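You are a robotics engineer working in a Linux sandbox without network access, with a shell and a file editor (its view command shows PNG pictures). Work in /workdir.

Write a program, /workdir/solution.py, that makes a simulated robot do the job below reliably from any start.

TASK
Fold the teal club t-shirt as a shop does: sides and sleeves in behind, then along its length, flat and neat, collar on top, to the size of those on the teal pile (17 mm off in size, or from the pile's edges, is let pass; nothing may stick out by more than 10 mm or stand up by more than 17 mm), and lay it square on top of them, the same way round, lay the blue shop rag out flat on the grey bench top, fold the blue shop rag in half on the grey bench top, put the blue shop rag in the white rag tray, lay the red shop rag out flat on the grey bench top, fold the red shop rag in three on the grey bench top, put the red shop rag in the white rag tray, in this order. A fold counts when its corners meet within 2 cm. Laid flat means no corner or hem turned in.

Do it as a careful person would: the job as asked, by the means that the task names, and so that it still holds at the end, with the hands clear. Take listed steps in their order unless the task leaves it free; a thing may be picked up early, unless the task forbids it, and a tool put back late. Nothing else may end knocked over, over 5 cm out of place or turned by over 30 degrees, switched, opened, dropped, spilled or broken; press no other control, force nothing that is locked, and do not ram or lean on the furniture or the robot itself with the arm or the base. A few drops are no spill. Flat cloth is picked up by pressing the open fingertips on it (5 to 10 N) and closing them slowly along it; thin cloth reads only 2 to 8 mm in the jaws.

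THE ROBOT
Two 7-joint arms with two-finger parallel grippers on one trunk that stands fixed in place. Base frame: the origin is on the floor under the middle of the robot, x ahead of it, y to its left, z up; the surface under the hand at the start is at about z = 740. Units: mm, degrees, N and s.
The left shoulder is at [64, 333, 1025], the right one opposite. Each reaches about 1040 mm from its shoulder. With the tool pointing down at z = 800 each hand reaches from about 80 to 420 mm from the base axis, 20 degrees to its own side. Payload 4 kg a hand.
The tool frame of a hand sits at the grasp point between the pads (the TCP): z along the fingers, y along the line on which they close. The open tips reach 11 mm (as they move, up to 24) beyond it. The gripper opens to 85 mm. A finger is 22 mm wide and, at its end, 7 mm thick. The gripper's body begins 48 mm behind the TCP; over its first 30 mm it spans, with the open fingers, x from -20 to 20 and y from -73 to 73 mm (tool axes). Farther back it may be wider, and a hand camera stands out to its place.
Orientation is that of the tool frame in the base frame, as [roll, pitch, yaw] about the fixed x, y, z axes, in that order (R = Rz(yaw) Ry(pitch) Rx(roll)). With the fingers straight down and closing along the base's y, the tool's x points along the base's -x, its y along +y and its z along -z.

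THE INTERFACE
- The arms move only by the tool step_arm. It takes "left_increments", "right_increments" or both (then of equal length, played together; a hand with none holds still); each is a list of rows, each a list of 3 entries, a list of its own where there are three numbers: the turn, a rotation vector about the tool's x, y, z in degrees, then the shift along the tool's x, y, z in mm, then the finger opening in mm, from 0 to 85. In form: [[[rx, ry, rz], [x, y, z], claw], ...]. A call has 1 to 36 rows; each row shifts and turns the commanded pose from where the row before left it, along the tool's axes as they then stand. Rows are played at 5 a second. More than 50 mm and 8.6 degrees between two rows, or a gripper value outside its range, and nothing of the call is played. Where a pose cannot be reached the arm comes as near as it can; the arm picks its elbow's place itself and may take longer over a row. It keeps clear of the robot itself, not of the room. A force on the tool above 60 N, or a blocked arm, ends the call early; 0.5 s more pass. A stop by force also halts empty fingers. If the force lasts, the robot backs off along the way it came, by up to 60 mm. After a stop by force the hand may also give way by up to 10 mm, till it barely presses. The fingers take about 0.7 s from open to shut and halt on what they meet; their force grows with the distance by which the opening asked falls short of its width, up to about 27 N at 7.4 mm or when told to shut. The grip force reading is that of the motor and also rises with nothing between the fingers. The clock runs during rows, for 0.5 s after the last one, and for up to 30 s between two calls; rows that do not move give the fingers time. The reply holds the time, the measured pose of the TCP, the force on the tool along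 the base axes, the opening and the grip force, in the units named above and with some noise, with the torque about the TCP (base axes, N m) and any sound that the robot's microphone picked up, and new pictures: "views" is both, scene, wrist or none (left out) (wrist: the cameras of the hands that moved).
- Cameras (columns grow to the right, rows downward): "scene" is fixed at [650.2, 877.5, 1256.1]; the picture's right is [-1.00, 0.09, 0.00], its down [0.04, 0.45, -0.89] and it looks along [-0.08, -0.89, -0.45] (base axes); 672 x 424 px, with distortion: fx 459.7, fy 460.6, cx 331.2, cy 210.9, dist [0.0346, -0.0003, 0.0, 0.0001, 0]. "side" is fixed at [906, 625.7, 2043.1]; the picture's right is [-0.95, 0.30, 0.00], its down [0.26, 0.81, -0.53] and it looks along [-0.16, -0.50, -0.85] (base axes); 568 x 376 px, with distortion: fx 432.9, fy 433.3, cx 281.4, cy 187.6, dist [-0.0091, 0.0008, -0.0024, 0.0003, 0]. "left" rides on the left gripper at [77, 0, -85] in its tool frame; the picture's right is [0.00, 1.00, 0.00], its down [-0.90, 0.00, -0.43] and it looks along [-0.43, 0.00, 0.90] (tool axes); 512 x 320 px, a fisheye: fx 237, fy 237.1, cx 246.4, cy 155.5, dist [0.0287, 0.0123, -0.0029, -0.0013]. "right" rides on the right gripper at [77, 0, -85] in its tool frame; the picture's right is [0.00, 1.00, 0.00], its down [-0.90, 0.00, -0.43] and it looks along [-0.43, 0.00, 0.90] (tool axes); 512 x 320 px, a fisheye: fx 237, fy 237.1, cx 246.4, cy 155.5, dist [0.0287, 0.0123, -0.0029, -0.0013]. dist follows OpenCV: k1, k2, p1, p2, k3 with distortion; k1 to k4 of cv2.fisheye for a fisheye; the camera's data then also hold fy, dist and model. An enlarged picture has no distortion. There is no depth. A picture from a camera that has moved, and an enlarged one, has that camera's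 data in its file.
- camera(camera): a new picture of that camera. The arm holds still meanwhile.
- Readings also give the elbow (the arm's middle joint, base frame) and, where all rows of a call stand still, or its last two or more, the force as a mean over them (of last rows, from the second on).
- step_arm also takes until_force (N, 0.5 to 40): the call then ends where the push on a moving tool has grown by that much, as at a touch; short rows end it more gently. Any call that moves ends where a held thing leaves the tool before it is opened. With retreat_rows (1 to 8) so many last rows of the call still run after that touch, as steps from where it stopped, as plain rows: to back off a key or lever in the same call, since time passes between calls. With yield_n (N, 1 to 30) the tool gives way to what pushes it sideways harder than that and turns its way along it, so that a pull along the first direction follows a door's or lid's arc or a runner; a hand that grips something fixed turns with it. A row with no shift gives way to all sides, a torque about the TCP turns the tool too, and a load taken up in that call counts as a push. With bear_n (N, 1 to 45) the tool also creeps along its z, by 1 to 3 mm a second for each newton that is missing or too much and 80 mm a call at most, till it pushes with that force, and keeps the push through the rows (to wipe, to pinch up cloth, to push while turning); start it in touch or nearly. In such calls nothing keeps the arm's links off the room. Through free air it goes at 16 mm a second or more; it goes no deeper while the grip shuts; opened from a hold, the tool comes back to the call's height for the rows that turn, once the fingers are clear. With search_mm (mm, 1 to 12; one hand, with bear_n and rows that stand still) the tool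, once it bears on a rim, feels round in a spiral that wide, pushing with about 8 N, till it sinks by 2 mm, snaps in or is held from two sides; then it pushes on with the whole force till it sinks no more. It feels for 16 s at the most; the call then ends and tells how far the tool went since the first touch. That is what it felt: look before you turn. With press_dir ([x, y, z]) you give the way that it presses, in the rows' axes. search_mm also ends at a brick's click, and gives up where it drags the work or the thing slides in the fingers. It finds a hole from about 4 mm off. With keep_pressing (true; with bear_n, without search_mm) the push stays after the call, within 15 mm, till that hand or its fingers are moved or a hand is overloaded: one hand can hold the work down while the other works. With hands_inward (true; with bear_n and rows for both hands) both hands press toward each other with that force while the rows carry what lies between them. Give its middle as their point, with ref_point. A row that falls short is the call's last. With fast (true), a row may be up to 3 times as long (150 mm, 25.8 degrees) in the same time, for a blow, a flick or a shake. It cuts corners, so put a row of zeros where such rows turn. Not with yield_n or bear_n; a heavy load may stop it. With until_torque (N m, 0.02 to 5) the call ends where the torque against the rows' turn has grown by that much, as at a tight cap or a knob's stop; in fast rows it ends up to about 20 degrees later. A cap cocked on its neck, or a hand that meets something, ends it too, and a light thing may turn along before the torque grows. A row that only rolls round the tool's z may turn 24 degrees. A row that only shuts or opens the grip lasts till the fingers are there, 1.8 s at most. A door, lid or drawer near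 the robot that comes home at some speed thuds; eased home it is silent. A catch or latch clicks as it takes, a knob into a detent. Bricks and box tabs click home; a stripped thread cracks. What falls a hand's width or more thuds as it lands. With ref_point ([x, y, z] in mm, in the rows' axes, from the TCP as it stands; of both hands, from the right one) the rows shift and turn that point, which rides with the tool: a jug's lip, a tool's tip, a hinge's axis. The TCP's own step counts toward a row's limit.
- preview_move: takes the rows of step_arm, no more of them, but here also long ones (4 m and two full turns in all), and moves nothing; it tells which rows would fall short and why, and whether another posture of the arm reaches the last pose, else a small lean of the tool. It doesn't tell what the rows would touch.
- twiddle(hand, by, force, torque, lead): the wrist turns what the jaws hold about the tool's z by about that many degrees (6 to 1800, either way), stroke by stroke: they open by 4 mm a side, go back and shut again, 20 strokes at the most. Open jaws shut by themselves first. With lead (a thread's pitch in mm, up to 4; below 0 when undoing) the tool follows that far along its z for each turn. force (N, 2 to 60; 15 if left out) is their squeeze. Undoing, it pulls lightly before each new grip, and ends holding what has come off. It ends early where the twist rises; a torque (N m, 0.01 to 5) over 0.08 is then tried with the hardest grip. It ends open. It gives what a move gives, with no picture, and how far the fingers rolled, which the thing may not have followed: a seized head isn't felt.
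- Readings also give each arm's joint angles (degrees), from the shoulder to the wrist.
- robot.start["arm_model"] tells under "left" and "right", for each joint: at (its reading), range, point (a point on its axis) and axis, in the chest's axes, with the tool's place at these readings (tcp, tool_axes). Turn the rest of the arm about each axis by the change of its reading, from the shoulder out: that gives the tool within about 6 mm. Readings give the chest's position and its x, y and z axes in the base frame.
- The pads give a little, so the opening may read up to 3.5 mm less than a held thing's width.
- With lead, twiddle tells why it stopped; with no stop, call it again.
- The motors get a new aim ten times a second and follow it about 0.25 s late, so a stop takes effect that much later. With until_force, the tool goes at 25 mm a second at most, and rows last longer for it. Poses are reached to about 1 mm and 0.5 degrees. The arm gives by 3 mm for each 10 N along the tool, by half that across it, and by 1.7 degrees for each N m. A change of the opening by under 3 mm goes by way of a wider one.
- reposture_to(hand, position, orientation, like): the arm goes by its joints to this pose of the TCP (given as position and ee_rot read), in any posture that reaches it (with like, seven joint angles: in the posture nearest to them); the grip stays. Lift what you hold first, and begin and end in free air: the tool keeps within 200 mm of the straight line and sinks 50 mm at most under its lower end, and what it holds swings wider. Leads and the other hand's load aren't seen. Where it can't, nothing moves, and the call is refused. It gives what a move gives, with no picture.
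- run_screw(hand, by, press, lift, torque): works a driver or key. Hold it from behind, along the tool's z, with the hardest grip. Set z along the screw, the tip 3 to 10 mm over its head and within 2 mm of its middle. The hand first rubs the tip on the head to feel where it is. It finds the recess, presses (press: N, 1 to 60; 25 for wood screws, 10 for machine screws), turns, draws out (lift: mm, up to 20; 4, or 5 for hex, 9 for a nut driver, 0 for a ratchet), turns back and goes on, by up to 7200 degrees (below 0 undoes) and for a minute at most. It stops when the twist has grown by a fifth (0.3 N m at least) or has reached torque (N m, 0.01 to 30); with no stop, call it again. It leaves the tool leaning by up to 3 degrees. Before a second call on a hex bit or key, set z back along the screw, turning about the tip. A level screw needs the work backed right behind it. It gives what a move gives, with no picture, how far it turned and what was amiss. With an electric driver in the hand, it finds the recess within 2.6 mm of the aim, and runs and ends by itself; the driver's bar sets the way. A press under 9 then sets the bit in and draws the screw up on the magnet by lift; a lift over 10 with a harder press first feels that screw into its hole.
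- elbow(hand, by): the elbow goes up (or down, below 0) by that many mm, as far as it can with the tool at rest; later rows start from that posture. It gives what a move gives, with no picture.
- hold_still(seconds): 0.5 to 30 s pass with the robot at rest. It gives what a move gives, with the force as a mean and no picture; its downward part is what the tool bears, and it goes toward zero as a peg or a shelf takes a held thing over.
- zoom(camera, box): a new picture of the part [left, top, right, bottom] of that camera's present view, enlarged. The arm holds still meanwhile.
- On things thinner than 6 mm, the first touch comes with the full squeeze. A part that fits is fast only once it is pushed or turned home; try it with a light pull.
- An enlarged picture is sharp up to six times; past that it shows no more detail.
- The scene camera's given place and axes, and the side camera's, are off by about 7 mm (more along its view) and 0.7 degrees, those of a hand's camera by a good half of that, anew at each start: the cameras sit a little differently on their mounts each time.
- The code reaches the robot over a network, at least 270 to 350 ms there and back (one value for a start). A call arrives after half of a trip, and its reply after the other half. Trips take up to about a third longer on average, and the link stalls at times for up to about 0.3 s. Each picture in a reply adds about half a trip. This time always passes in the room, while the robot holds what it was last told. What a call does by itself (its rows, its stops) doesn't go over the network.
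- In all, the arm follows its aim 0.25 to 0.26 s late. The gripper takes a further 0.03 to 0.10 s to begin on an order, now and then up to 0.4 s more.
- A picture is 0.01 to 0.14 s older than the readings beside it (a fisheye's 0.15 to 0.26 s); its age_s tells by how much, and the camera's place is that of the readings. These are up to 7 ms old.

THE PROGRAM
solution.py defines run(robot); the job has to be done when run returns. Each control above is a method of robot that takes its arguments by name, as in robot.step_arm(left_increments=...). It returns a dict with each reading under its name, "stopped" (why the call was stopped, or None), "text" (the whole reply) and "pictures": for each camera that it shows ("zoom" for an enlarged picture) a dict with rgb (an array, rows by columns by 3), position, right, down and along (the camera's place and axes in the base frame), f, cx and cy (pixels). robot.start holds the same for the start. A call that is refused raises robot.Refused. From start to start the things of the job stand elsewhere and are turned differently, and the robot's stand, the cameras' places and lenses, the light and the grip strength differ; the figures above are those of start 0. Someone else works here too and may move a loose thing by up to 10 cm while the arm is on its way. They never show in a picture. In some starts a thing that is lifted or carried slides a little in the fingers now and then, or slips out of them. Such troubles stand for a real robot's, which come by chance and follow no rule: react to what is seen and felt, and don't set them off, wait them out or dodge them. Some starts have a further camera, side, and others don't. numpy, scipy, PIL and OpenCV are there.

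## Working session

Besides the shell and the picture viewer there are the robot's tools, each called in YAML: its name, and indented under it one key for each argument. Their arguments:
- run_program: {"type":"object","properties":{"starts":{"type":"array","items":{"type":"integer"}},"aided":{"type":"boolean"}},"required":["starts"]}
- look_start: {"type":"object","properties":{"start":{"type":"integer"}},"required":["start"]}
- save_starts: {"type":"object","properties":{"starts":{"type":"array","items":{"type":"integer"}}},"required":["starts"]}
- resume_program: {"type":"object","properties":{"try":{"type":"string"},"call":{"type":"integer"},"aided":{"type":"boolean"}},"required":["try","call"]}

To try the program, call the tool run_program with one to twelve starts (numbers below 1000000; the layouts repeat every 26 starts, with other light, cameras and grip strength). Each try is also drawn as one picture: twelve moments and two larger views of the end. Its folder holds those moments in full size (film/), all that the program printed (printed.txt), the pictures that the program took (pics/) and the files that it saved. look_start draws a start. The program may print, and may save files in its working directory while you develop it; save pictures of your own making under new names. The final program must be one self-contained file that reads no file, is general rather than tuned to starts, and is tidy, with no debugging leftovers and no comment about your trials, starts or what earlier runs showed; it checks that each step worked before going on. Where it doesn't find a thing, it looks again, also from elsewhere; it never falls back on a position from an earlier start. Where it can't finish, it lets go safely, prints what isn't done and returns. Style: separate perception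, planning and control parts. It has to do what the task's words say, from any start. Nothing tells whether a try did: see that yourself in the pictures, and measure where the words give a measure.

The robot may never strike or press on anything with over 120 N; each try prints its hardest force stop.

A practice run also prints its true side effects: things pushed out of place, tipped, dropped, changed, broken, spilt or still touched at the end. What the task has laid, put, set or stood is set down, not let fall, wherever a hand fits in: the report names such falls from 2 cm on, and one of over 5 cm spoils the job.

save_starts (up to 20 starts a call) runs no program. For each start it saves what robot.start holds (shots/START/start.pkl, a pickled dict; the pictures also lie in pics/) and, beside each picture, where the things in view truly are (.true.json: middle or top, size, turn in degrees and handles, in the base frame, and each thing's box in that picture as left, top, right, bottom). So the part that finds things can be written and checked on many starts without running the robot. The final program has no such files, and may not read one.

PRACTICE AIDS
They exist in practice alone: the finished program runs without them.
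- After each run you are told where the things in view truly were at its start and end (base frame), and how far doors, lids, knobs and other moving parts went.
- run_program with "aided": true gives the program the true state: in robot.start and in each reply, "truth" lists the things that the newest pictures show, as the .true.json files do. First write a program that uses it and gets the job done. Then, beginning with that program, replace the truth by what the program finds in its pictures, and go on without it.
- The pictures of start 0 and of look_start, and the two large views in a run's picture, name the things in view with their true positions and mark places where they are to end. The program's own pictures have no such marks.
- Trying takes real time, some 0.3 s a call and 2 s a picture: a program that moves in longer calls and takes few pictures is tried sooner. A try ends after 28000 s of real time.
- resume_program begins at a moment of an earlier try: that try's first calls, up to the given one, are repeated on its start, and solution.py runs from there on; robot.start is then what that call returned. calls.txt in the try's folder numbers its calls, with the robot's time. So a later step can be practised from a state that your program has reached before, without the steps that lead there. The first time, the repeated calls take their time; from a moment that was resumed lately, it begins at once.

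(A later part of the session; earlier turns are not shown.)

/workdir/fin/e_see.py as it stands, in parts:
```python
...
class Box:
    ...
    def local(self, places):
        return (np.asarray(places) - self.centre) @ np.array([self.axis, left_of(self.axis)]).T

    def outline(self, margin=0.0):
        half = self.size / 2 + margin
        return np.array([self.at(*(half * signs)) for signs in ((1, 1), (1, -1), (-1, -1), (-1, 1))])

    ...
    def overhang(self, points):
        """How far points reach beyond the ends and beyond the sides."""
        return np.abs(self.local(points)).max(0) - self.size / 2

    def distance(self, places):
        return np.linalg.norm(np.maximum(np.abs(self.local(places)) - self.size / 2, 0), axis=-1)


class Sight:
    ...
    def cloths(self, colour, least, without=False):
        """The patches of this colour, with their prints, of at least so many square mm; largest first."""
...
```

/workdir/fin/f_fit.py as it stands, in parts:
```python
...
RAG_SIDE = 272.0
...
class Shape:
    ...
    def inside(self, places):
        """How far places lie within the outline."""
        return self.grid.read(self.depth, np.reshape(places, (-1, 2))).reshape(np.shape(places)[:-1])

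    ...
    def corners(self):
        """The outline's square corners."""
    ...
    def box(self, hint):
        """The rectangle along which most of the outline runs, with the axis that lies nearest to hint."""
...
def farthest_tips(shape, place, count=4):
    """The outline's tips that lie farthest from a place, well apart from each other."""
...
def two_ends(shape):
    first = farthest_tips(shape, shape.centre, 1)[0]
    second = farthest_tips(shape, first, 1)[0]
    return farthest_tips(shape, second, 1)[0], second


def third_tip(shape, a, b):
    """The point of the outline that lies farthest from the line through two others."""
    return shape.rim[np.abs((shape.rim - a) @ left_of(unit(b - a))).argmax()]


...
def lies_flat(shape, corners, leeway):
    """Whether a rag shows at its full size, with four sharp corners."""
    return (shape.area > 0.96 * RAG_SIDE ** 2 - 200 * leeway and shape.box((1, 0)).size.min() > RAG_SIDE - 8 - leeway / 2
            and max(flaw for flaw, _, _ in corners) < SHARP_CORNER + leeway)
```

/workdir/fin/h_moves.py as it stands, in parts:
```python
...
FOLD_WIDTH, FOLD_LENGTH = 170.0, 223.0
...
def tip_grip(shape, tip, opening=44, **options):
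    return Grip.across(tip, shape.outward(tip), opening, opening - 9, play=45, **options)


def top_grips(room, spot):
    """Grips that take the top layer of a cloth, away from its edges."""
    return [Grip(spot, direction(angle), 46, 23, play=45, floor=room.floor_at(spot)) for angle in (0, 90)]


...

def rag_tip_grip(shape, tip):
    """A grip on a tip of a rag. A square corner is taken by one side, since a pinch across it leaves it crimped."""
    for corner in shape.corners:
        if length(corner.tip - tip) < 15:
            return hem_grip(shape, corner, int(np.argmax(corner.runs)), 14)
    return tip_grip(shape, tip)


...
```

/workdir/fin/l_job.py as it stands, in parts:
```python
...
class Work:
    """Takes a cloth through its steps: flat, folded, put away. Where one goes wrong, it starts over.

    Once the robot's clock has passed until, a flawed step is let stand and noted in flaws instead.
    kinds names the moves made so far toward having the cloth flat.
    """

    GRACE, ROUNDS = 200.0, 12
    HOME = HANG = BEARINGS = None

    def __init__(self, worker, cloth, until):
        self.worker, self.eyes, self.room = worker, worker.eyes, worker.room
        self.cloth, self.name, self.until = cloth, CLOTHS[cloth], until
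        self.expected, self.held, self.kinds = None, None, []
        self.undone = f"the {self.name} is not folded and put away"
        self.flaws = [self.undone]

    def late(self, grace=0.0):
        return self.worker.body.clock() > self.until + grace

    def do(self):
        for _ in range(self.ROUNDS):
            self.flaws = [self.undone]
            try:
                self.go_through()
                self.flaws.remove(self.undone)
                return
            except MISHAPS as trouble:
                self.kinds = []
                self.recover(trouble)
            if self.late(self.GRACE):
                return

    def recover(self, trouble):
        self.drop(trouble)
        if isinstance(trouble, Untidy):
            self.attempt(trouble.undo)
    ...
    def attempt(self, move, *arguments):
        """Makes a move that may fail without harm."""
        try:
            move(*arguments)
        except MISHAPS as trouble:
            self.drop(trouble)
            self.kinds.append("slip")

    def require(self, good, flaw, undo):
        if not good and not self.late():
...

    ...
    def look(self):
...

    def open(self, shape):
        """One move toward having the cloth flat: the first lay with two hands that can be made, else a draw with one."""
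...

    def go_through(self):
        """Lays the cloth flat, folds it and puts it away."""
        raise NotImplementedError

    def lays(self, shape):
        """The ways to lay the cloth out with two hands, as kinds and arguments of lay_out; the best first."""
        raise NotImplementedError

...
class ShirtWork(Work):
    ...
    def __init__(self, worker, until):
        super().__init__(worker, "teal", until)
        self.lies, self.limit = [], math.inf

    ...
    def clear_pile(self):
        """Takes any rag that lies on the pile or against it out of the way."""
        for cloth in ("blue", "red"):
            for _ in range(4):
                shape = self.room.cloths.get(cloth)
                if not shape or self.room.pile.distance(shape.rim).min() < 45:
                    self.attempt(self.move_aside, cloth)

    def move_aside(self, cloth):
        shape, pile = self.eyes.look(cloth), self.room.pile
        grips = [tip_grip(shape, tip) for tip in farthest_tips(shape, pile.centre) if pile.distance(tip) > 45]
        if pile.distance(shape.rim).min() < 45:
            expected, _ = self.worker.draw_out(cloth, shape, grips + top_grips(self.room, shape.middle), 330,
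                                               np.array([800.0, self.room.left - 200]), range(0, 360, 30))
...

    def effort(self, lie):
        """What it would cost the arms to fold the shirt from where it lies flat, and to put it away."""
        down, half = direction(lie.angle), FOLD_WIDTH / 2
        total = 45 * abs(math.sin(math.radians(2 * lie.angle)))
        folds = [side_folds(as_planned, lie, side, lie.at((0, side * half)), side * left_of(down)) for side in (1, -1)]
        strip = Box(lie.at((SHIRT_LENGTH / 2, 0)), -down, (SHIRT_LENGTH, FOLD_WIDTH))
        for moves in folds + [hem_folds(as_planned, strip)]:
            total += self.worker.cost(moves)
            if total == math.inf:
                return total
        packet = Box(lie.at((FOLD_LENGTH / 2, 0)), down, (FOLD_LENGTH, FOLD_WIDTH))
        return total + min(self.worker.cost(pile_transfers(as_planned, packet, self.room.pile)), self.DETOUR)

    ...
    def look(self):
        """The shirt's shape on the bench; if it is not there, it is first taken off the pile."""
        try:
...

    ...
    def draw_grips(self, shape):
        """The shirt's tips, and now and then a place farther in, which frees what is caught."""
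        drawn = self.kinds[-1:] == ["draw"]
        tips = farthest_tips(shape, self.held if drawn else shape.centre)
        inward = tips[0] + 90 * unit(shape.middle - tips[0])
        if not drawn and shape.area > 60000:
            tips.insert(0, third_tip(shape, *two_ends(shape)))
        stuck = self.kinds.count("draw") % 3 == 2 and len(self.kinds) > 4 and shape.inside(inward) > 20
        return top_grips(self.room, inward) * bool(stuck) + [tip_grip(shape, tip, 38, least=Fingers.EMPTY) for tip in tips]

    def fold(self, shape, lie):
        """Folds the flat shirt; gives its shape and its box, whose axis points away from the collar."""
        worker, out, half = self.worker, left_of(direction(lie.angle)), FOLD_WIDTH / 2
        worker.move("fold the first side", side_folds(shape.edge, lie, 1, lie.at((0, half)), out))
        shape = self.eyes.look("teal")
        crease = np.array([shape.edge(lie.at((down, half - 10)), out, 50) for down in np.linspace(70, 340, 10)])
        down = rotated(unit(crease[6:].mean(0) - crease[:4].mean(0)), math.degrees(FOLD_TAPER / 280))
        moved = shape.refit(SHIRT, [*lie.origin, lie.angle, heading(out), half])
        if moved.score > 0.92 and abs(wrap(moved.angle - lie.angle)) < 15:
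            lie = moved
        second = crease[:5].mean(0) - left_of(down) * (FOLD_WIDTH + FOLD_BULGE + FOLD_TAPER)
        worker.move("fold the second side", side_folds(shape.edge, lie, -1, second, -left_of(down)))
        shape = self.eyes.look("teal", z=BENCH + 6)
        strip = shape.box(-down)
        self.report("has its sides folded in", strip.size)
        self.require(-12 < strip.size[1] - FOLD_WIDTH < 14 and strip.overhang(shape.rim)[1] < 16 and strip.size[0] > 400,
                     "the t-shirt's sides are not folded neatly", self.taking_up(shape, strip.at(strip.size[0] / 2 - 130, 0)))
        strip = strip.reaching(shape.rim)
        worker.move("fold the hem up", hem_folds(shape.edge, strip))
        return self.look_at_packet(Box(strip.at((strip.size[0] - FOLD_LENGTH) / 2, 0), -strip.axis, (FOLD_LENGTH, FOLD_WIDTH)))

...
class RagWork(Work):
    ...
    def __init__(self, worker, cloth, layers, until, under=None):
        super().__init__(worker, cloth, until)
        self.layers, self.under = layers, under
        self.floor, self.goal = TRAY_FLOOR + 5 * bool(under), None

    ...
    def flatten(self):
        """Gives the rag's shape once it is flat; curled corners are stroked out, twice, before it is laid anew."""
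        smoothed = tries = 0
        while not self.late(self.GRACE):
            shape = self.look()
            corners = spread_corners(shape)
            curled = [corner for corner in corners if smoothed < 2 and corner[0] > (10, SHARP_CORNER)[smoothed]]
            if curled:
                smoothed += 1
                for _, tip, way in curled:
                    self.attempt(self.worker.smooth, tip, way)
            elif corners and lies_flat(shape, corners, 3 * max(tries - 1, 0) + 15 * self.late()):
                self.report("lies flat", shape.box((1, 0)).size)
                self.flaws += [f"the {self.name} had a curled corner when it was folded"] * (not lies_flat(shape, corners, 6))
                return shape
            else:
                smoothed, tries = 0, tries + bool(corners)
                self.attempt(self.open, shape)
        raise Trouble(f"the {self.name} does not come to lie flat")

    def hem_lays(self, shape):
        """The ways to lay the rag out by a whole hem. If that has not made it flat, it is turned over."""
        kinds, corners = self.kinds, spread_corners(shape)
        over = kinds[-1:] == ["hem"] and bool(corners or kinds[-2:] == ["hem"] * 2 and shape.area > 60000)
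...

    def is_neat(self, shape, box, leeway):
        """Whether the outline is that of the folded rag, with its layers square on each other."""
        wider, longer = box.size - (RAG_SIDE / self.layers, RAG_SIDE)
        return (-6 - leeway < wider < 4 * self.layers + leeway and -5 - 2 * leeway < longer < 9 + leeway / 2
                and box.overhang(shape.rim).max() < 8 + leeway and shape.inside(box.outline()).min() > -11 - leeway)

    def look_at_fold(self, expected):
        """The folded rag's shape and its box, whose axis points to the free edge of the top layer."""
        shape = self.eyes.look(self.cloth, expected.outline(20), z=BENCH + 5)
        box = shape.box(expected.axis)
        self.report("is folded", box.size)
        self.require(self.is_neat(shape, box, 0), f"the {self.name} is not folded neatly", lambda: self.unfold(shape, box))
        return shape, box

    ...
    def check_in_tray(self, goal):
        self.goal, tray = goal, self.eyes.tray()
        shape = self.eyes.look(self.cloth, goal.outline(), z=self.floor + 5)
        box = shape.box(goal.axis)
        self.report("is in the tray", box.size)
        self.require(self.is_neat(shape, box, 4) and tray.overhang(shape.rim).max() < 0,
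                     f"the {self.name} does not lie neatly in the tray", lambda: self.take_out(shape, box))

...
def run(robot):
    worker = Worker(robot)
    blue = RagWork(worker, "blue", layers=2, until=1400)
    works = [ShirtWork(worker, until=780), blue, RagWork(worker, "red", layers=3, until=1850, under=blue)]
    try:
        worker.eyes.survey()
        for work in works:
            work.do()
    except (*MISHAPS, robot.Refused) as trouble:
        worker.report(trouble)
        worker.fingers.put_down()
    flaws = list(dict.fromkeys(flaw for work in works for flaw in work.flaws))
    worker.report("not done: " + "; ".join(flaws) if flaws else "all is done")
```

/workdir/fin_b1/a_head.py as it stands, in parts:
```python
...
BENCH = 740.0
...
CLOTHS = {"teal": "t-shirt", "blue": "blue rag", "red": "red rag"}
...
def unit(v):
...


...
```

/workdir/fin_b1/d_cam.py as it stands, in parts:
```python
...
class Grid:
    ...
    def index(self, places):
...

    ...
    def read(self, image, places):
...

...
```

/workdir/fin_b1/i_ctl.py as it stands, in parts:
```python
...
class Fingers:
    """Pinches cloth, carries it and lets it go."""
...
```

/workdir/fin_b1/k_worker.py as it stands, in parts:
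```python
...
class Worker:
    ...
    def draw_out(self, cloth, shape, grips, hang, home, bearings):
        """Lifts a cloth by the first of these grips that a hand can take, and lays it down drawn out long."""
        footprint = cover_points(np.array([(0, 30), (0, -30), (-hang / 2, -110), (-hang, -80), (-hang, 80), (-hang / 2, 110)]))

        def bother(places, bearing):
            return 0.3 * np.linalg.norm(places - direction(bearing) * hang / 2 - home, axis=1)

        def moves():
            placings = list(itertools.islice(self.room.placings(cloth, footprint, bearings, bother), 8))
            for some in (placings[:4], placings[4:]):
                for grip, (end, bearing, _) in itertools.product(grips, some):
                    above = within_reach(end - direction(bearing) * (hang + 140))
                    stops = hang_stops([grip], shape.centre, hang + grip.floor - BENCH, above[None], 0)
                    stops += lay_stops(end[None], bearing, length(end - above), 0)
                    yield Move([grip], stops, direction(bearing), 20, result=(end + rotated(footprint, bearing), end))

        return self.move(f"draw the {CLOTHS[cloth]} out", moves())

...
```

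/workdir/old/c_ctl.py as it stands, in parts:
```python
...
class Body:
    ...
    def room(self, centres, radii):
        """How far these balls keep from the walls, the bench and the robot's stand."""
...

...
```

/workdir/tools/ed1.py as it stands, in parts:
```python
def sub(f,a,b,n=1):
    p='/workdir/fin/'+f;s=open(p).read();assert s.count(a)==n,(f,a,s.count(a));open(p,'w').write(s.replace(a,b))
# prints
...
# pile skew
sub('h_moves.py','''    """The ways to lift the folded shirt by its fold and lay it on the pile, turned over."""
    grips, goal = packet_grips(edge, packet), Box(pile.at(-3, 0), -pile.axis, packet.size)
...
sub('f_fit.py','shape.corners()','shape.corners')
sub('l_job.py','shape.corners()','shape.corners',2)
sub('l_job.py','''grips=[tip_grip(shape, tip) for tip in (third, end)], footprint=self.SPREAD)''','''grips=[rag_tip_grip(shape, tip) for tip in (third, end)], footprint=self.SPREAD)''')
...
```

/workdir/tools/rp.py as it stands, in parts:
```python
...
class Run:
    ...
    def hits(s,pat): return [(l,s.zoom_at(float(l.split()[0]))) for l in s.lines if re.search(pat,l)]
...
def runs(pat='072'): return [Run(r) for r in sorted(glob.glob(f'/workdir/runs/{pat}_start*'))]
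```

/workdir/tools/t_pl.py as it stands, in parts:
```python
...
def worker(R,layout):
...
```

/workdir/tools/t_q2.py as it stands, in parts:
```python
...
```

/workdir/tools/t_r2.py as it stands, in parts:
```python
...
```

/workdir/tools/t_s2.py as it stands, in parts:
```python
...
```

```bash
cd /workdir/tools; timeout 100 python3 t_s2.py 072
```

```text
104   262 s [427.  169.3] [10.7 10.4] -78/78 -81/83 -83/85 -86/86 -86/86 -87/87 -87/95
104   666 s [425.2 168.2] [12.5  3.8] -88/87 -86/86 -85/84 -84/85 -85/84 -84/83 -81/81
105   458 s [426.4 170.4] [10.9  5. ] -90/87 -87/88 -85/87 -85/86 -85/84 -85/83 -81/80
106   302 s [424.6 173.6] [9.2 7.8] -95/82 -94/94 -92/88 -88/88 -86/87 -84/80 -79/76
107   320 s [426.1 166. ] [12.9  5.3] -78/80 -80/83 -82/84 -84/84 -85/84 -88/87 -88/88
109   370 s [422.5 159.6] [14.  2.] -77/79 -78/81 -79/82 -80/79 -81/80 -80/79 -76/82
109   835 s [419.9 180.8] [11.2  6.5] -88/79 -89/85 -89/91 -91/92 -92/91 -95/92 -97/91
111   284 s [423.4 168. ] [12.1  2.3] -82/84 -82/86 -83/86 -85/85 -85/85 -84/84 -84/86
113   336 s [424.4 164.6] [10.2  4.6] -82/86 -86/87 -85/85 -83/84 -82/82 -79/80 -77/79
116   433 s [424.  171.5] [15.2  2.7] -78/85 -82/87 -85/88 -87/87 -87/85 -86/85 -85/86
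116   819 s [420.5 166.7] [12.3  9.2] -76/90 -80/82 -85/84 -86/84 -84/83 -84/83 -83/80
118   266 s [422.7 171.7] [11.5  2.4] -79/79 -81/83 -84/88 -87/88 -88/87 -88/85 -85/80
118   590 s [418.4 176.5] [15.9  3.2] -81/79 -83/86 -86/88 -89/89 -90/89 -91/89 -89/85
122   303 s [426.3 169.3] [9.4 8.4] -79/84 -81/85 -85/85 -85/84 -85/86 -85/87 -87/93
125   416 s [424.9 175.6] [11.5  3.7] -84/82 -87/85 -87/89 -88/89 -89/88 -90/90 -92/88
127   293 s [421.6 170. ] [15.4  6.9] -81/79 -83/81 -84/85 -85/85 -87/85 -86/89 -86/92
127   758 s [428.7 174.8] [13.4 10.8] -80/92 -86/97 -88/85 -88/88 -88/87 -87/89 -84/88
```

View /workdir/out/q107.png

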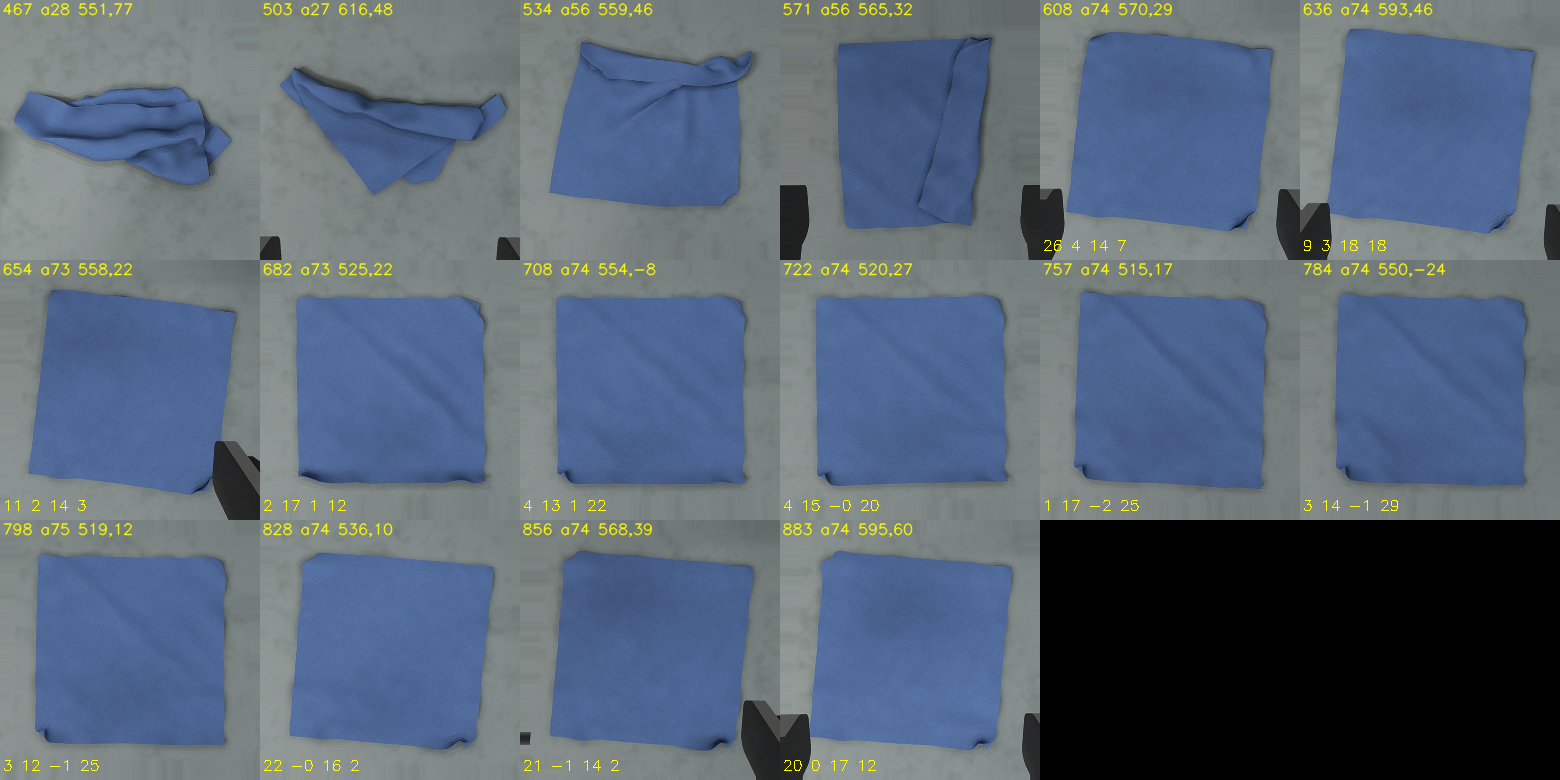

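```bash
cd /workdir/tools; python3 t_q2.py 072_start107 915 1110 blue /workdir/out/q107b.png; python3 t_r2.py 072 'rag lies flat' /workdir/out/flat.png
```

```text
41
```

View /workdir/out/q107b.png

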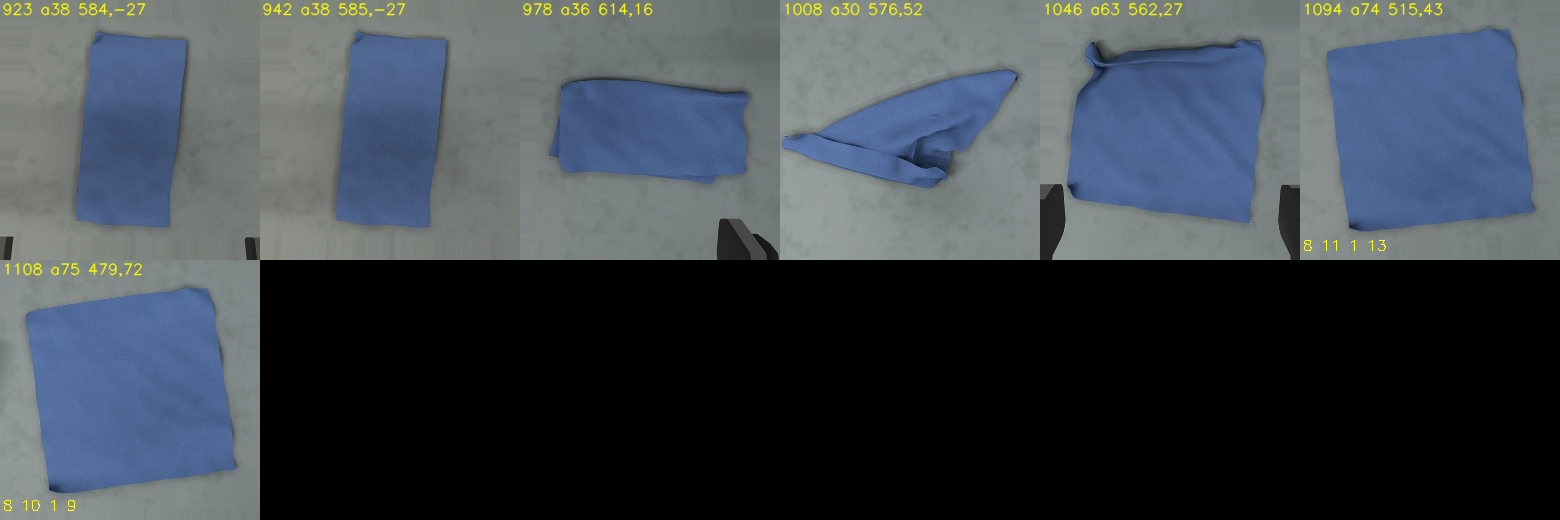

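```bash
cd /workdir/tools; python3 t_r2.py 072 'rag is in the tray' /workdir/out/tray.png
```

```text
20
```

View /workdir/out/tray.png

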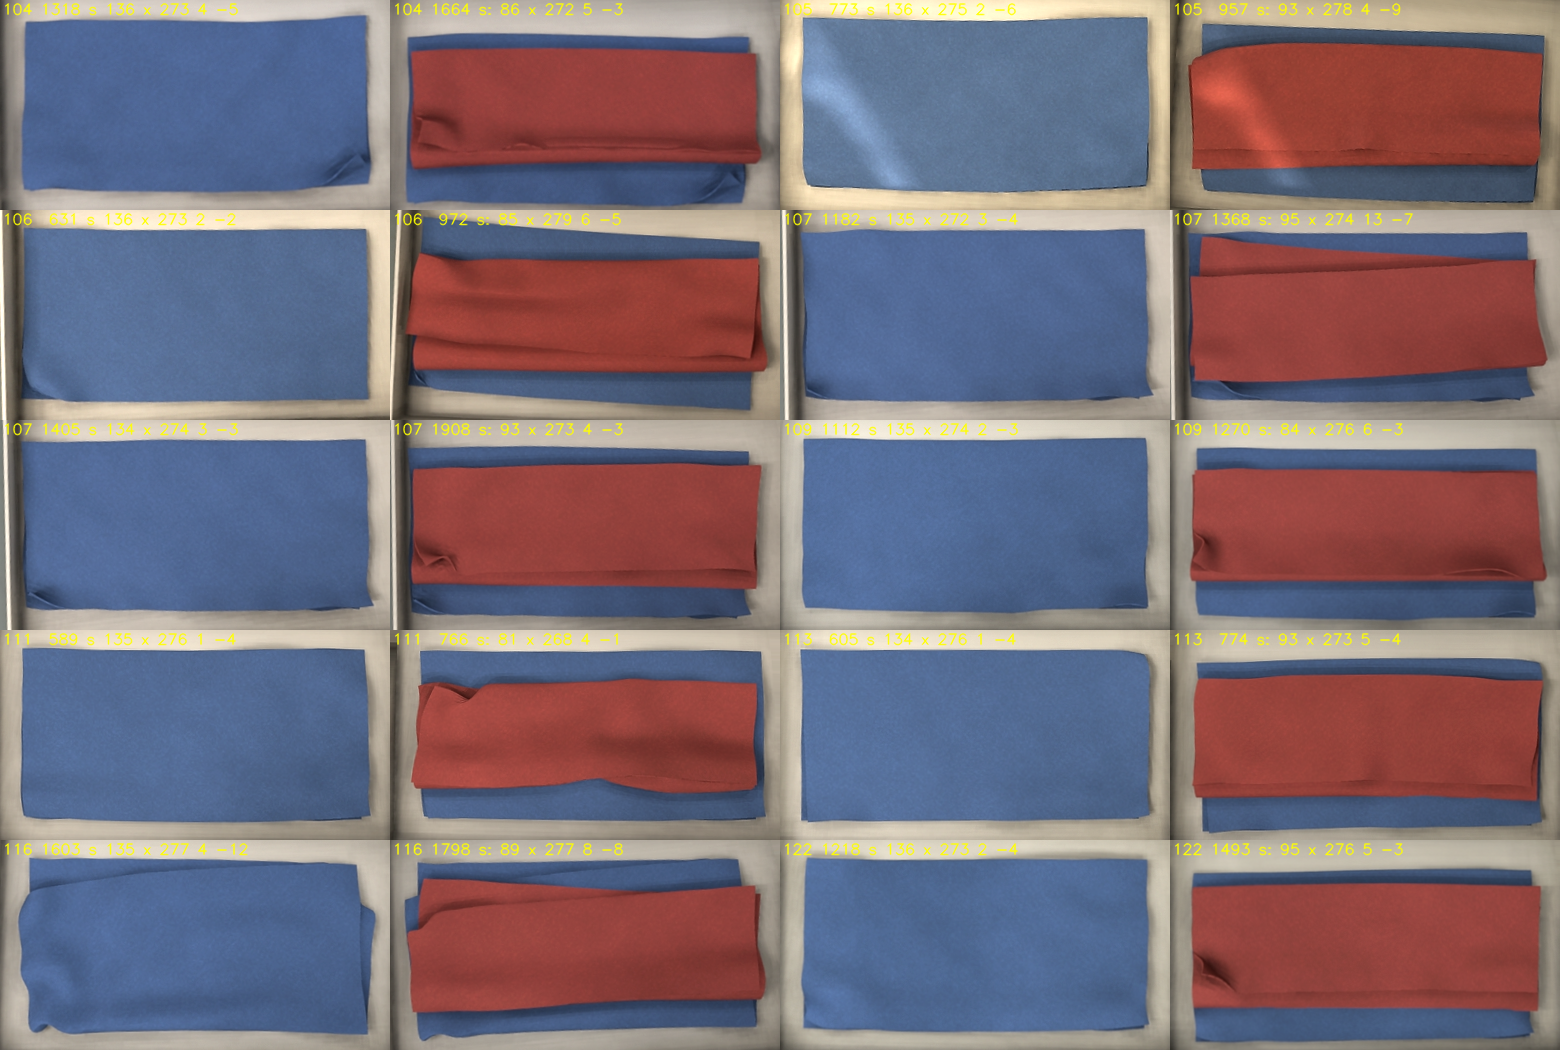

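```bash
cd /workdir; cat > tools/ed2.py <<'EOF'
def sub(f,a,b,n=1):
    p='/workdir/fin/'+f;s=open(p).read();assert s.count(a)==n,(f,a,s.count(a));open(p,'w').write(s.replace(a,b))
J='l_job.py'
sub(J,'GRACE, ROUNDS = 200.0, 12','GRACE, ROUNDS = 200.0, 20')
sub(J,'''            if self.late(self.GRACE):
                return

''','''            if self.late(self.GRACE):
                break
        if self.hinders:
            self.attempt(self.move_aside, self.cloth, self.HANG)

''')
sub(J,'''    kinds names the moves made so far toward having the cloth flat.
''','''    kinds names the moves made so far toward having the cloth flat. hinders tells whether the cloth,
    if it is given up, lies in the way of another.
''')
sub(J,'''    def __init__(self, worker, cloth, until):
        self.worker, self.eyes, self.room = worker, worker.eyes, worker.room
        self.cloth, self.name, self.until = cloth, CLOTHS[cloth], until
''','''    def __init__(self, worker, cloth, until, hinders):
        self.worker, self.eyes, self.room = worker, worker.eyes, worker.room
        self.cloth, self.name, self.until, self.hinders = cloth, CLOTHS[cloth], until, hinders
''')
sub(J,'super().__init__(worker, "teal", until)','super().__init__(worker, "teal", until, hinders=True)')
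sub(J,'super().__init__(worker, cloth, until)','super().__init__(worker, cloth, until, hinders=not under)')
sub(J,'''    def go_through(self):
        """Lays the cloth flat, folds''','''    def move_aside(self, cloth, hang):
        """Draws a cloth to the far end of the bench."""
        shape, pile = self.eyes.look(cloth), self.room.pile
        grips = [corner_or_tip_grip(shape, tip) for tip in farthest_tips(shape, pile.centre) if pile.distance(tip) > 45]
        expected, _ = self.worker.draw_out(cloth, shape, grips + top_grips(self.room, shape.middle), hang,
                                           np.array([800.0, self.room.left - 200]), range(0, 360, 30))
        self.eyes.look(cloth, expected)

    def go_through(self):
        """Lays the cloth flat, folds''')
s=open('/workdir/fin/'+J).read()
a=s.index('        for cloth in ("blue", "red"):');b=s.index('    def effort(self, lie)')
sub(J,s[a:b],'''        for cloth in ("blue", "red"):
            for _ in range(4):
                shape = self.room.cloths.get(cloth)
                if not shape or self.room.pile.distance(shape.rim).min() < 45:
                    self.attempt(self.take_off_pile, cloth)

    def take_off_pile(self, cloth):
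        if self.room.pile.distance(self.eyes.look(cloth).rim).min() < 45:
            self.move_aside(cloth, 330)

''')
for f in (J,'h_moves.py'):
    p='/workdir/fin/'+f;t=open(p).read().replace('rag_tip_grip','corner_or_tip_grip');open(p,'w').write(t)
# shirt
sub(J,'''    def lays(self, shape):
        kinds, (flat, creased) = self.kinds, shape.shirt_lies
''','''    def is_caught(self, shape):
        """Whether one lay after another has left the shirt folded in on itself."""
        return len(self.kinds) > 3 and "draw" not in self.kinds[-4:] and shape.area < 105000

    def lays(self, shape):
        if self.is_caught(shape):
            return
        kinds, (flat, creased) = self.kinds, shape.shirt_lies
''')
sub(J,'''        inward = tips[0] + 90 * unit(shape.middle - tips[0])
        if not drawn and shape.area > 60000:
            tips.insert(0, third_tip(shape, *two_ends(shape)))
        stuck = self.kinds.count("draw") % 3 == 2 and len(self.kinds) > 4 and shape.inside(inward) > 20
        return top_grips(self.room, inward) * bool(stuck) + [tip_grip(shape, tip, 38, least=Fingers.EMPTY) for tip in tips]
''','''        if not drawn and shape.area > 60000:
            tips.insert(0, third_tip(shape, *two_ends(shape)))
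        inward = tips[0] + (90 if drawn else 60) * unit(shape.middle - tips[0])
        stuck = self.is_caught(shape) or self.kinds.count("draw") % 3 == 2 and len(self.kinds) > 4
        return (top_grips(self.room, inward) * bool(stuck and shape.inside(inward) > 20)
                + [tip_grip(shape, tip, 38, least=Fingers.EMPTY) for tip in tips])
''')
sub(J,'''        self.require(-12 < strip.size[1] - FOLD_WIDTH < 14 and strip.overhang(shape.rim)[1] < 16 and strip.size[0] > 400,
''','''        lower = shape.rim[strip.local(shape.rim)[:, 0] < -100]
        self.require(-12 < strip.size[1] - FOLD_WIDTH < 14 and strip.size[0] > 400
                     and strip.overhang(shape.rim)[1] < 16 and strip.overhang(lower)[1] < 8.5,
''')
# rags
sub(J,'''        """Gives the rag's shape once it is flat; curled corners are stroked out, twice, before it is laid anew."""
''','''        """Gives the rag's shape once it is flat.

        Curled corners are stroked out, twice, before it is laid anew; if that doesn't help either, it is
        lifted by the worst of them.
        """
''')
sub(J,'''lies_flat(shape, corners, 3 * max(tries - 1, 0) + 15 * self.late()):''','''lies_flat(shape, corners, 3 * (tries > 1) + 2 * (tries > 6) + 15 * self.late()):''')
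sub(J,'''                smoothed, tries = 0, tries + bool(corners)
                self.attempt(self.open, shape)
''','''                smoothed, tries = 0, tries + bool(corners)
                if corners and tries % 3 == 0:
                    corners.sort(key=lambda corner: -corner[0])
                    self.attempt(self.draw, shape, [corner_or_tip_grip(shape, tip) for _, tip, _ in corners])
                else:
                    self.attempt(self.open, shape)
''')
sub(J,'''    def is_neat(self, shape, box, leeway):
        """Whether the outline is that of the folded rag, with its layers square on each other."""
        wider, longer = box.size - (RAG_SIDE / self.layers, RAG_SIDE)
        return (-6 - leeway < wider < 4 * self.layers + leeway and -5 - 2 * leeway < longer < 9 + leeway / 2
                and box.overhang(shape.rim).max() < 8 + leeway and shape.inside(box.outline()).min() > -11 - leeway)
''','''    def is_neat(self, shape, box, leeway, notch):
        """Whether the outline is that of the folded rag, with its layers square and no corner short by more than notch."""
        wider, longer = box.size - (RAG_SIDE / self.layers, RAG_SIDE)
        return (-6 - leeway < wider < 4 * self.layers + leeway and -3 < longer < 9 + leeway / 2
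                and box.overhang(shape.rim).max() < 8 and shape.inside(box.outline()).min() > -notch)
''')
sub(J,'self.is_neat(shape, box, 0)','self.is_neat(shape, box, 0, 14)')
sub(J,'self.is_neat(shape, box, 4)','self.is_neat(shape, box, 4, 11)')
sub(J,'until=1400','until=1700');sub(J,'until=780','until=1150');sub(J,'until=1850','until=2100')
sub('k_worker.py','np.array([(0, 30), (0, -30), (-hang / 2','np.array([(25, 30), (25, -30), (-hang / 2')
EOF
python3 tools/ed2.py && bash tools/f.sh && python3 -c "import solution"; cat > tools/t_nt.py <<'EOF'
from rp import *
for R in runs('072'):
    for l,i in R.hits('rag is folded'):
        cl='blue' if 'blue' in l else 'red';sh=R.shape(i,cl,BENCH+5);b=sh.box((1,0));b=b if b.size[0]<b.size[1] else sh.box((0,1))
        nxt=R.lines[R.lines.index(l)+1]
        print(R.name,l,b.overhang(sh.rim).max().round(),sh.inside(b.outline()).min().round(),'|',nxt[9:])
EOF
cd tools; python3 t_nt.py; cat mock2.py
```

```text
104  1282 s  the blue rag is folded: 136 x 277 mm 2.0 -8.0 | the blue rag is in the tray: 136 x 273 mm
104  1430 s  the red rag is folded: 96 x 279 mm 3.0 -12.0 | the red rag is not folded neatly
104  1620 s  the red rag is folded: 97 x 278 mm 2.0 -4.0 | the red rag is in the tray: 86 x 272 mm
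105   731 s  the blue rag is folded: 137 x 275 mm 3.0 -6.0 | the blue rag is in the tray: 136 x 275 mm
105   890 s  the red rag is folded: 95 x 279 mm 3.0 -9.0 | the fingers did not get the fold
105   915 s  the red rag is folded: 94 x 276 mm 4.0 -8.0 | the red rag is in the tray: 93 x 278 mm
106   586 s  the blue rag is folded: 136 x 275 mm 2.0 -9.0 | the blue rag is in the tray: 136 x 273 mm
106   838 s  the red rag is folded: 99 x 280 mm 5.0 -6.0 | the fingers did not get the fold
106   869 s  the red rag is folded: 99 x 279 mm 5.0 -7.0 | the fingers did not get the fold
106   898 s  the red rag is folded: 99 x 279 mm 4.0 -10.0 | the fingers did not get the fold
106   927 s  the red rag is folded: 99 x 280 mm 4.0 -7.0 | the red rag is in the tray: 85 x 279 mm
107   922 s  the blue rag is folded: 137 x 274 mm 3.0 -4.0 | the hands cannot put the blue rag in the tray
107  1134 s  the blue rag is folded: 137 x 276 mm 4.0 -8.0 | the blue rag is in the tray: 135 x 272 mm
107  1323 s  the red rag is folded: 94 x 278 mm 1.0 -6.0 | the red rag is in the tray: 95 x 274 mm
107  1580 s  the red rag is folded: 88 x 276 mm 5.0 -3.0 | the fingers did not get the fold
107  1613 s  the red rag is folded: 88 x 275 mm 3.0 -5.0 | the fingers did not get the fold
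107  1638 s  the red rag is folded: 86 x 277 mm 3.0 -3.0 | the fingers did not get the fold
107  1671 s  the red rag is folded: 86 x 278 mm 3.0 -3.0 | the fingers did not get the fold
107  1698 s  the red rag is folded: 87 x 276 mm 2.0 -4.0 | the fingers did not get the fold
107  1731 s  the red rag is folded: 87 x 277 mm 4.0 -4.0 | the fingers did not get the fold
107  1756 s  the red rag is folded: 87 x 278 mm 3.0 -4.0 | the red rag cannot be picked up
107  1857 s  the red rag is folded: 92 x 274 mm 4.0 -3.0 | the red rag is in the tray: 93 x 273 mm
109  1073 s  the blue rag is folded: 137 x 275 mm 2.0 -4.0 | the blue rag is in the tray: 135 x 274 mm
109  1224 s  the red rag is folded: 89 x 277 mm 5.0 -1.0 | the red rag is in the tray: 84 x 276 mm
111   554 s  the blue rag is folded: 138 x 276 mm 2.0 -5.0 | the blue rag is in the tray: 135 x 276 mm
111   723 s  the red rag is folded: 87 x 276 mm 8.0 -5.0 | the red rag is in the tray: 81 x 268 mm
113   564 s  the blue rag is folded: 137 x 277 mm 2.0 -4.0 | the blue rag is in the tray: 134 x 276 mm
113   732 s  the red rag is folded: 96 x 278 mm 4.0 -5.0 | the red rag is in the tray: 93 x 273 mm
116  1562 s  the blue rag is folded: 135 x 273 mm 2.0 -3.0 | the blue rag is in the tray: 135 x 277 mm
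116  1754 s  the red rag is folded: 96 x 279 mm 3.0 -10.0 | the red rag is in the tray: 89 x 277 mm
122   819 s  the blue rag is folded: 135 x 277 mm 4.0 -10.0 | the fingers did not get the fold
122   845 s  the blue rag is folded: 135 x 278 mm 2.0 -13.0 | the blue rag is not folded neatly
122   933 s  the blue rag is folded: 136 x 276 mm 3.0 -12.0 | the blue rag is not folded neatly
122  1021 s  the blue rag is folded: 137 x 278 mm 9.0 -16.0 | the blue rag is not folded neatly
122  1177 s  the blue rag is folded: 137 x 275 mm 2.0 -11.0 | the blue rag is in the tray: 136 x 273 mm
122  1450 s  the red rag is folded: 96 x 277 mm 3.0 -4.0 | the red rag is in the tray: 95 x 276 mm
125  1548 s  the blue rag is folded: 138 x 259 mm 5.0 -40.0 | the hands cannot put the blue rag in the tray
127  1021 s  the blue rag is folded: 135 x 274 mm 2.0 -3.0 | the fingers did not get the fold
127  1049 s  the blue rag is folded: 135 x 274 mm 2.0 -4.0 | the fingers did not get the fold
127  1075 s  the blue rag is folded: 136 x 277 mm 3.0 -5.0 | the fingers did not get the fold
127  1100 s  the blue rag is folded: 135 x 276 mm 3.0 -5.0 | the fingers did not get the fold
127  1125 s  the blue rag is folded: 136 x 275 mm 3.0 -5.0 | the fingers did not get the fold
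127  1150 s  the blue rag is folded: 134 x 275 mm 3.0 -5.0 | the fingers did not get the fold
127  1176 s  the blue rag is folded: 135 x 274 mm 2.0 -5.0 | the blue rag cannot be picked up
127  1311 s  the blue rag is folded: 136 x 274 mm 2.0 -12.0 | the blue rag is not folded neatly
127  1610 s  the blue rag is folded: 137 x 275 mm 4.0 -5.0 | the fingers are empty
"""Kinematic mock with origami cloth: python3 tools/mock.py start (runs solution.py in out/mock_START)"""
import sys,os,pickle,inspect,time,numpy as np,cv2
from scipy.spatial.transform import Rotation as Ro
S=int(sys.argv[1]);src=open(os.environ.get('SOL','/workdir/solution.py')).read()
os.makedirs(f'/workdir/out/mock_{S}',exist_ok=True);os.chdir(f'/workdir/out/mock_{S}');os.system('rm -f *')
G={};exec(compile(src,'/workdir/solution.py','exec'),G);globals().update({k:v for k,v in G.items() if k not in('S','src','run','os','D')})
T=pickle.load(open('/workdir/out/layouts.pkl','rb'))[S];off=T['grey bench top_top']['top'][1]+10
PILES={0:(369,433,-77),1:(505,532,-82),3:(452,399,-98),5:(407,396,-95),7:(379,468,-62),8:(465,477,-90),9:(390,484,-85),11:(406,486,-119),14:(421,488,-90),15:(498,536,-94),16:(464,480,-77),19:(406,483,-107)}
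rng=np.random.default_rng(S);p=PILES.get(S,(rng.uniform(370,500),390+off+rng.uniform(0,45),rng.uniform(-119,-62)))
pile=Box(p[:2],direction(p[2]+90),(217,179));t=T['white rag tray'];tray=Box(t['centre'][:2],direction(t['yaw']),(330,200))
NAMES=dict(teal='teal club t-shirt',blue='blue shop rag',red='red shop rag')
COL=dict(teal=(70,110,113),blue=(72,90,135),red=(180,78,75))
class Cloth:
    def __init__(s,c):
        P=SHIRT if c=='teal' else RAG;g=Grid.around(P,3,1.5);s.m=g.points(g.fill(P));s.c=c;s.z=742
        s.p=np.array(T[NAMES[c]]['centre'][:2])+rotated(s.m-s.m.mean(0),40+S*0)*0.42;s.up=np.ones(len(s.m),bool);s.lay=np.zeros(len(s.m))
        s.pink=(np.linalg.norm(s.m-(150,0),axis=1)<36)&(c=='teal')
C={c:Cloth(c) for c in COL};TG=Grid((0,-900),(1200,1000),2.)
noise=cv2.GaussianBlur(rng.normal(0,1,TG.shape).astype(np.float32),(0,0),2.5)*25
def layers():
    P=TG.places();im=np.dstack([120+noise]*3);im[(P[...,1]<-630+off)|(P[...,1]>610+off)|(P[...,0]>1020)]=(170,150,140);im[P[...,0]<200]=40
    out=[(740,im,None)];im2=np.zeros_like(im);m2=TG.fill(tray.outline());im2[m2]=(180,168,163);out.append((768,im2,m2))
    im3=np.zeros_like(im);m3=TG.fill(pile.outline());im3[m3]=COL['teal'];im3[np.linalg.norm(P-pile.at(-43,0),axis=-1)<33]=(220,150,168);out.append((780,im3,m3))
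    for c in C.values():
        im=np.zeros(TG.shape+(3,),np.float32);m=np.zeros(TG.shape,bool);o=np.argsort(c.lay,kind='stable');i=np.clip(np.round(TG.index(c.p[o])).astype(int),0,np.array(TG.shape)-1)
        im[i[:,0],i[:,1]]=np.where((c.pink&c.up)[o,None],(220,150,168),COL[c.c]);m[i[:,0],i[:,1]]=1
        h=ndimage.binary_closing(m,iterations=2)&~m;im[h]=COL[c.c];out.append((c.z,im,m|h))
    return out
class Robot:
    class Refused(Exception): pass
    def __init__(s):
        s.start=pickle.load(open(f'/workdir/shots/{S}/start.pkl','rb'));s.arm={h:Arm(s.start['arm_model'][h],np.array(s.start['chest position'])) for h in HANDS}
        s.q={h:np.array(s.start[h+'_joint angles'],float) for h in HANDS};s.w=dict.fromkeys(HANDS,85.);s.t=0;s.held={};s.tex=None
        s.pic=s.start['pictures']['left']
    def fk(s,h): return s.arm[h].forward(s.q[h])[:2]
    def tip(s,h): p,A=s.fk(h);return p+A[:,2]*24
    def reply(s,**k):
        r=dict(t=round(s.t,1),stopped=None,text='',pictures={})
        for h in HANDS:
            p,A=s.fk(h);r.update({h+'_position':p.round(1).tolist(),h+'_ee_rot':Ro.from_matrix(A).as_euler('xyz',True).tolist(),h+'_joint angles':s.q[h].tolist(),h+'_force':[0,0,0],h+'_width':3. if h in s.held else s.w[h],h+'_gripper_force':0})
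        r.update(k);return r
    def step_arm(s,left_increments=None,right_increments=None,bear_n=None,until_force=None,**k):
        R={h:r for h,r in zip(HANDS,(left_increments,right_increments)) if r};n=len(next(iter(R.values())));assert n<=36
        cmd={h:list(s.fk(h)) for h in R};s.t+=1.0+(2 if bear_n else 0)
        for i in range(n):
            s.t+=0.2
            for h in R:
                rv,sh,w=R[h][i];assert length(rv)<=8.6*(3 if k.get('fast') else 1) and length(sh)<=50*(3 if k.get('fast') else 1) and 0<=w<=85,(rv,sh,w)
                cmd[h][0]=cmd[h][0]+cmd[h][1]@sh;cmd[h][1]=cmd[h][1]@Ro.from_rotvec(rv,degrees=True).as_matrix()
                pose=s.arm[h].pose_of(cmd[h][0],Ro.from_matrix(cmd[h][1]).as_euler('xyz',True),s.q[h]);q=s.arm[h].solve(s.q[h],pose,20)
                if q is None: print('SHORT',h,pose);return s.reply()
                s.q[h]=q
                if w<1 and s.w[h]>=1 and bear_n:
                    tp=s.tip(h)[:2];c=min(C.values(),key=lambda c:np.linalg.norm(c.p-tp,axis=1).min());d=np.linalg.norm(c.p-tp,axis=1)
                    if d.min()<12: j=(d-0.01*c.lay).argmin();s.held[h]=dict(c=c,j=j,p0=tp,path=[])
                if h in s.held: s.held[h]['path'].append(s.tip(h))
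                s.w[h]=w
            if s.held and all(s.w[h]>5 for h in s.held): s.drop()
            if until_force and len(s.held)==2:
                a,b=s.held.values()
                if length(s.tip('left')-s.tip('right'))>length(a['c'].m[a['j']]-b['c'].m[b['j']])+8: return s.reply(stopped='force')
        return s.reply()
    def drop(s):
        F={f.function:f.frame.f_locals for f in inspect.stack()};H=list(s.held.values());c=H[0]['c'];q=np.array([h['path'][-1][:2] for h in H]);s.held={};s.tex=None
        name=F['move']['name'] if 'move' in F else '';M=F['let_go']['move'] if 'let_go' in F else None;L=M and dict(outward=M.ways[0],grips=M.grips,result=M.result)
        if M is None: F={}
        def over(pt,n):
            d=(c.p-pt)@n;k=d<0;c.p[k]-=2*d[k,None]*n;c.up[k]^=True;c.lay[k]=2*c.lay.max()+1-c.lay[k]
        if name.startswith('fold') and c.c!='teal':
            o=L['outward'];r=np.mean([g.spot for g in L['grips']],0)
            if F['do']['self'].layers==2: over(r,-o);c.p+=q.mean(0)-10*o-r
            else: over(r,o);over(r+91*o,o)
        elif name.startswith('fold'):
            e=np.mean([g.edge for g in L['grips']],0);g=q.mean(0)+L['outward']*L['grips'][0].spare;over((e+g)/2,unit(g-e))
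        elif name.startswith(('put','turn')):
            pk=F['put_away'].get('packet') or F['put_away']['box'];fl=c.c=='teal' and name[0]=='p';l=pk.local(c.p)*(1,-1 if fl else 1);c.p=L['result'].centre+rotated(l,heading(L['result'].axis));c.z=750 if name[0]=='t' else 790 if c.c=='teal' else 749+5*(c.c=='red')
            if fl: c.up^=True;c.lay=c.lay.max()-c.lay
        elif 'draw_out' in F:
            c.z=742;a=heading(L['outward']);v=c.m-c.m[H[0]['j']];r=np.linalg.norm(v,axis=1);ph=np.radians(wrap(np.degrees(np.arctan2(v[:,1],v[:,0]))-heading(v.mean(0))));ph=ph*0.4 if c.c=='teal' else np.arcsin(np.sin(ph/0.33*np.pi/2))*0.33/(np.pi/2)
            c.p=q[0]+rotated(np.c_[-r*np.cos(ph),-r*np.sin(ph)],a)
        elif 'lay_out' in F and len(H)==2:
            a=direction(F['lay_out']['bearing']);m0,m1=c.m[H[0]['j']],c.m[H[1]['j']];e=unit(m1-m0);E=unit(q[1]-q[0]);u=(c.m-(m0+m1)/2)@e;v=(c.m-m0)@left_of(e)
            small=min((v>0).mean(),(v<0).mean())<0.16;sg=np.sign(v.mean())*np.ones(len(v)) if small else np.where(v>0,1,-1)
            c.p=q.mean(0)+u[:,None]*E-(v*sg)[:,None]*a;c.up=(left_of(E)@(-a)*sg>0)^(len(sys.argv)>2);c.lay=(sg>0)*1.
        else: c.p=c.p+(q-np.array([h['p0'] for h in H])).mean(0)*0.3
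    def reposture_to(s,hand,position,orientation,like): s.q[hand]=np.array(like);s.t+=3;return s.reply()
    def elbow(s,hand,by): print('ELBOW');return s.reply()
    def shoot(s,h,pic):
        p,A=s.fk(h);ax=CAMERA_AXES@A.T;pic=dict(pic,position=p+A@CAMERA_ON_TOOL,right=ax[0],down=ax[1],along=ax[2]);H,W=pic['rgb'].shape[:2]
        x,y=np.meshgrid((np.arange(W)-pic['cx'])/pic['f'],(np.arange(H)-pic['cy'])/pic['f']);r=np.hypot(x,y)+1e-9
        if pic.get('model')=='fisheye': th=np.linspace(0,1.4,200);th=np.interp(r,th*np.polyval([*pic['dist'][::-1],1],th**2),th)
        else: th=np.arctan(r)
        ray=np.dstack([x/r*np.sin(th),y/r*np.sin(th),np.cos(th)])@ax;s.tex=s.tex or layers()
        for z,im,m in s.tex:
            i=TG.index(pic['position'][:2]+ray[...,:2]*((z-pic['position'][2])/np.minimum(ray[...,2:],-1e-3)))[...,::-1].astype(np.float32)
            if m is None: out=cv2.remap(im,i,None,1,borderMode=1)
            else: a=cv2.remap(m.astype(np.float32),i,None,1)[...,None];out=out*(1-a)+cv2.remap(im,i,None,1)
        pic['rgb']=out.clip(0,255).astype(np.uint8);return pic
    def camera(s,camera): s.t+=.5;return dict(text='',stopped=None,pictures={camera:s.shoot(camera,s.pic)})
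    def zoom(s,camera,box):
        k=512/max(box[2]-box[0],box[3]-box[1])*0.8;s.t+=.5
        return dict(text='',stopped=None,pictures={'zoom':s.shoot(camera,dict(rgb=np.zeros((512,512,3)),f=237*k,cx=256-k*((box[0]+box[2])/2-246),cy=256-k*((box[1]+box[3])/2-155)))})
t0=time.time();r=Robot();G['run'](r);print('start',S,'sim %.0f s, real %.0f s'%(r.t,time.time()-t0))
```

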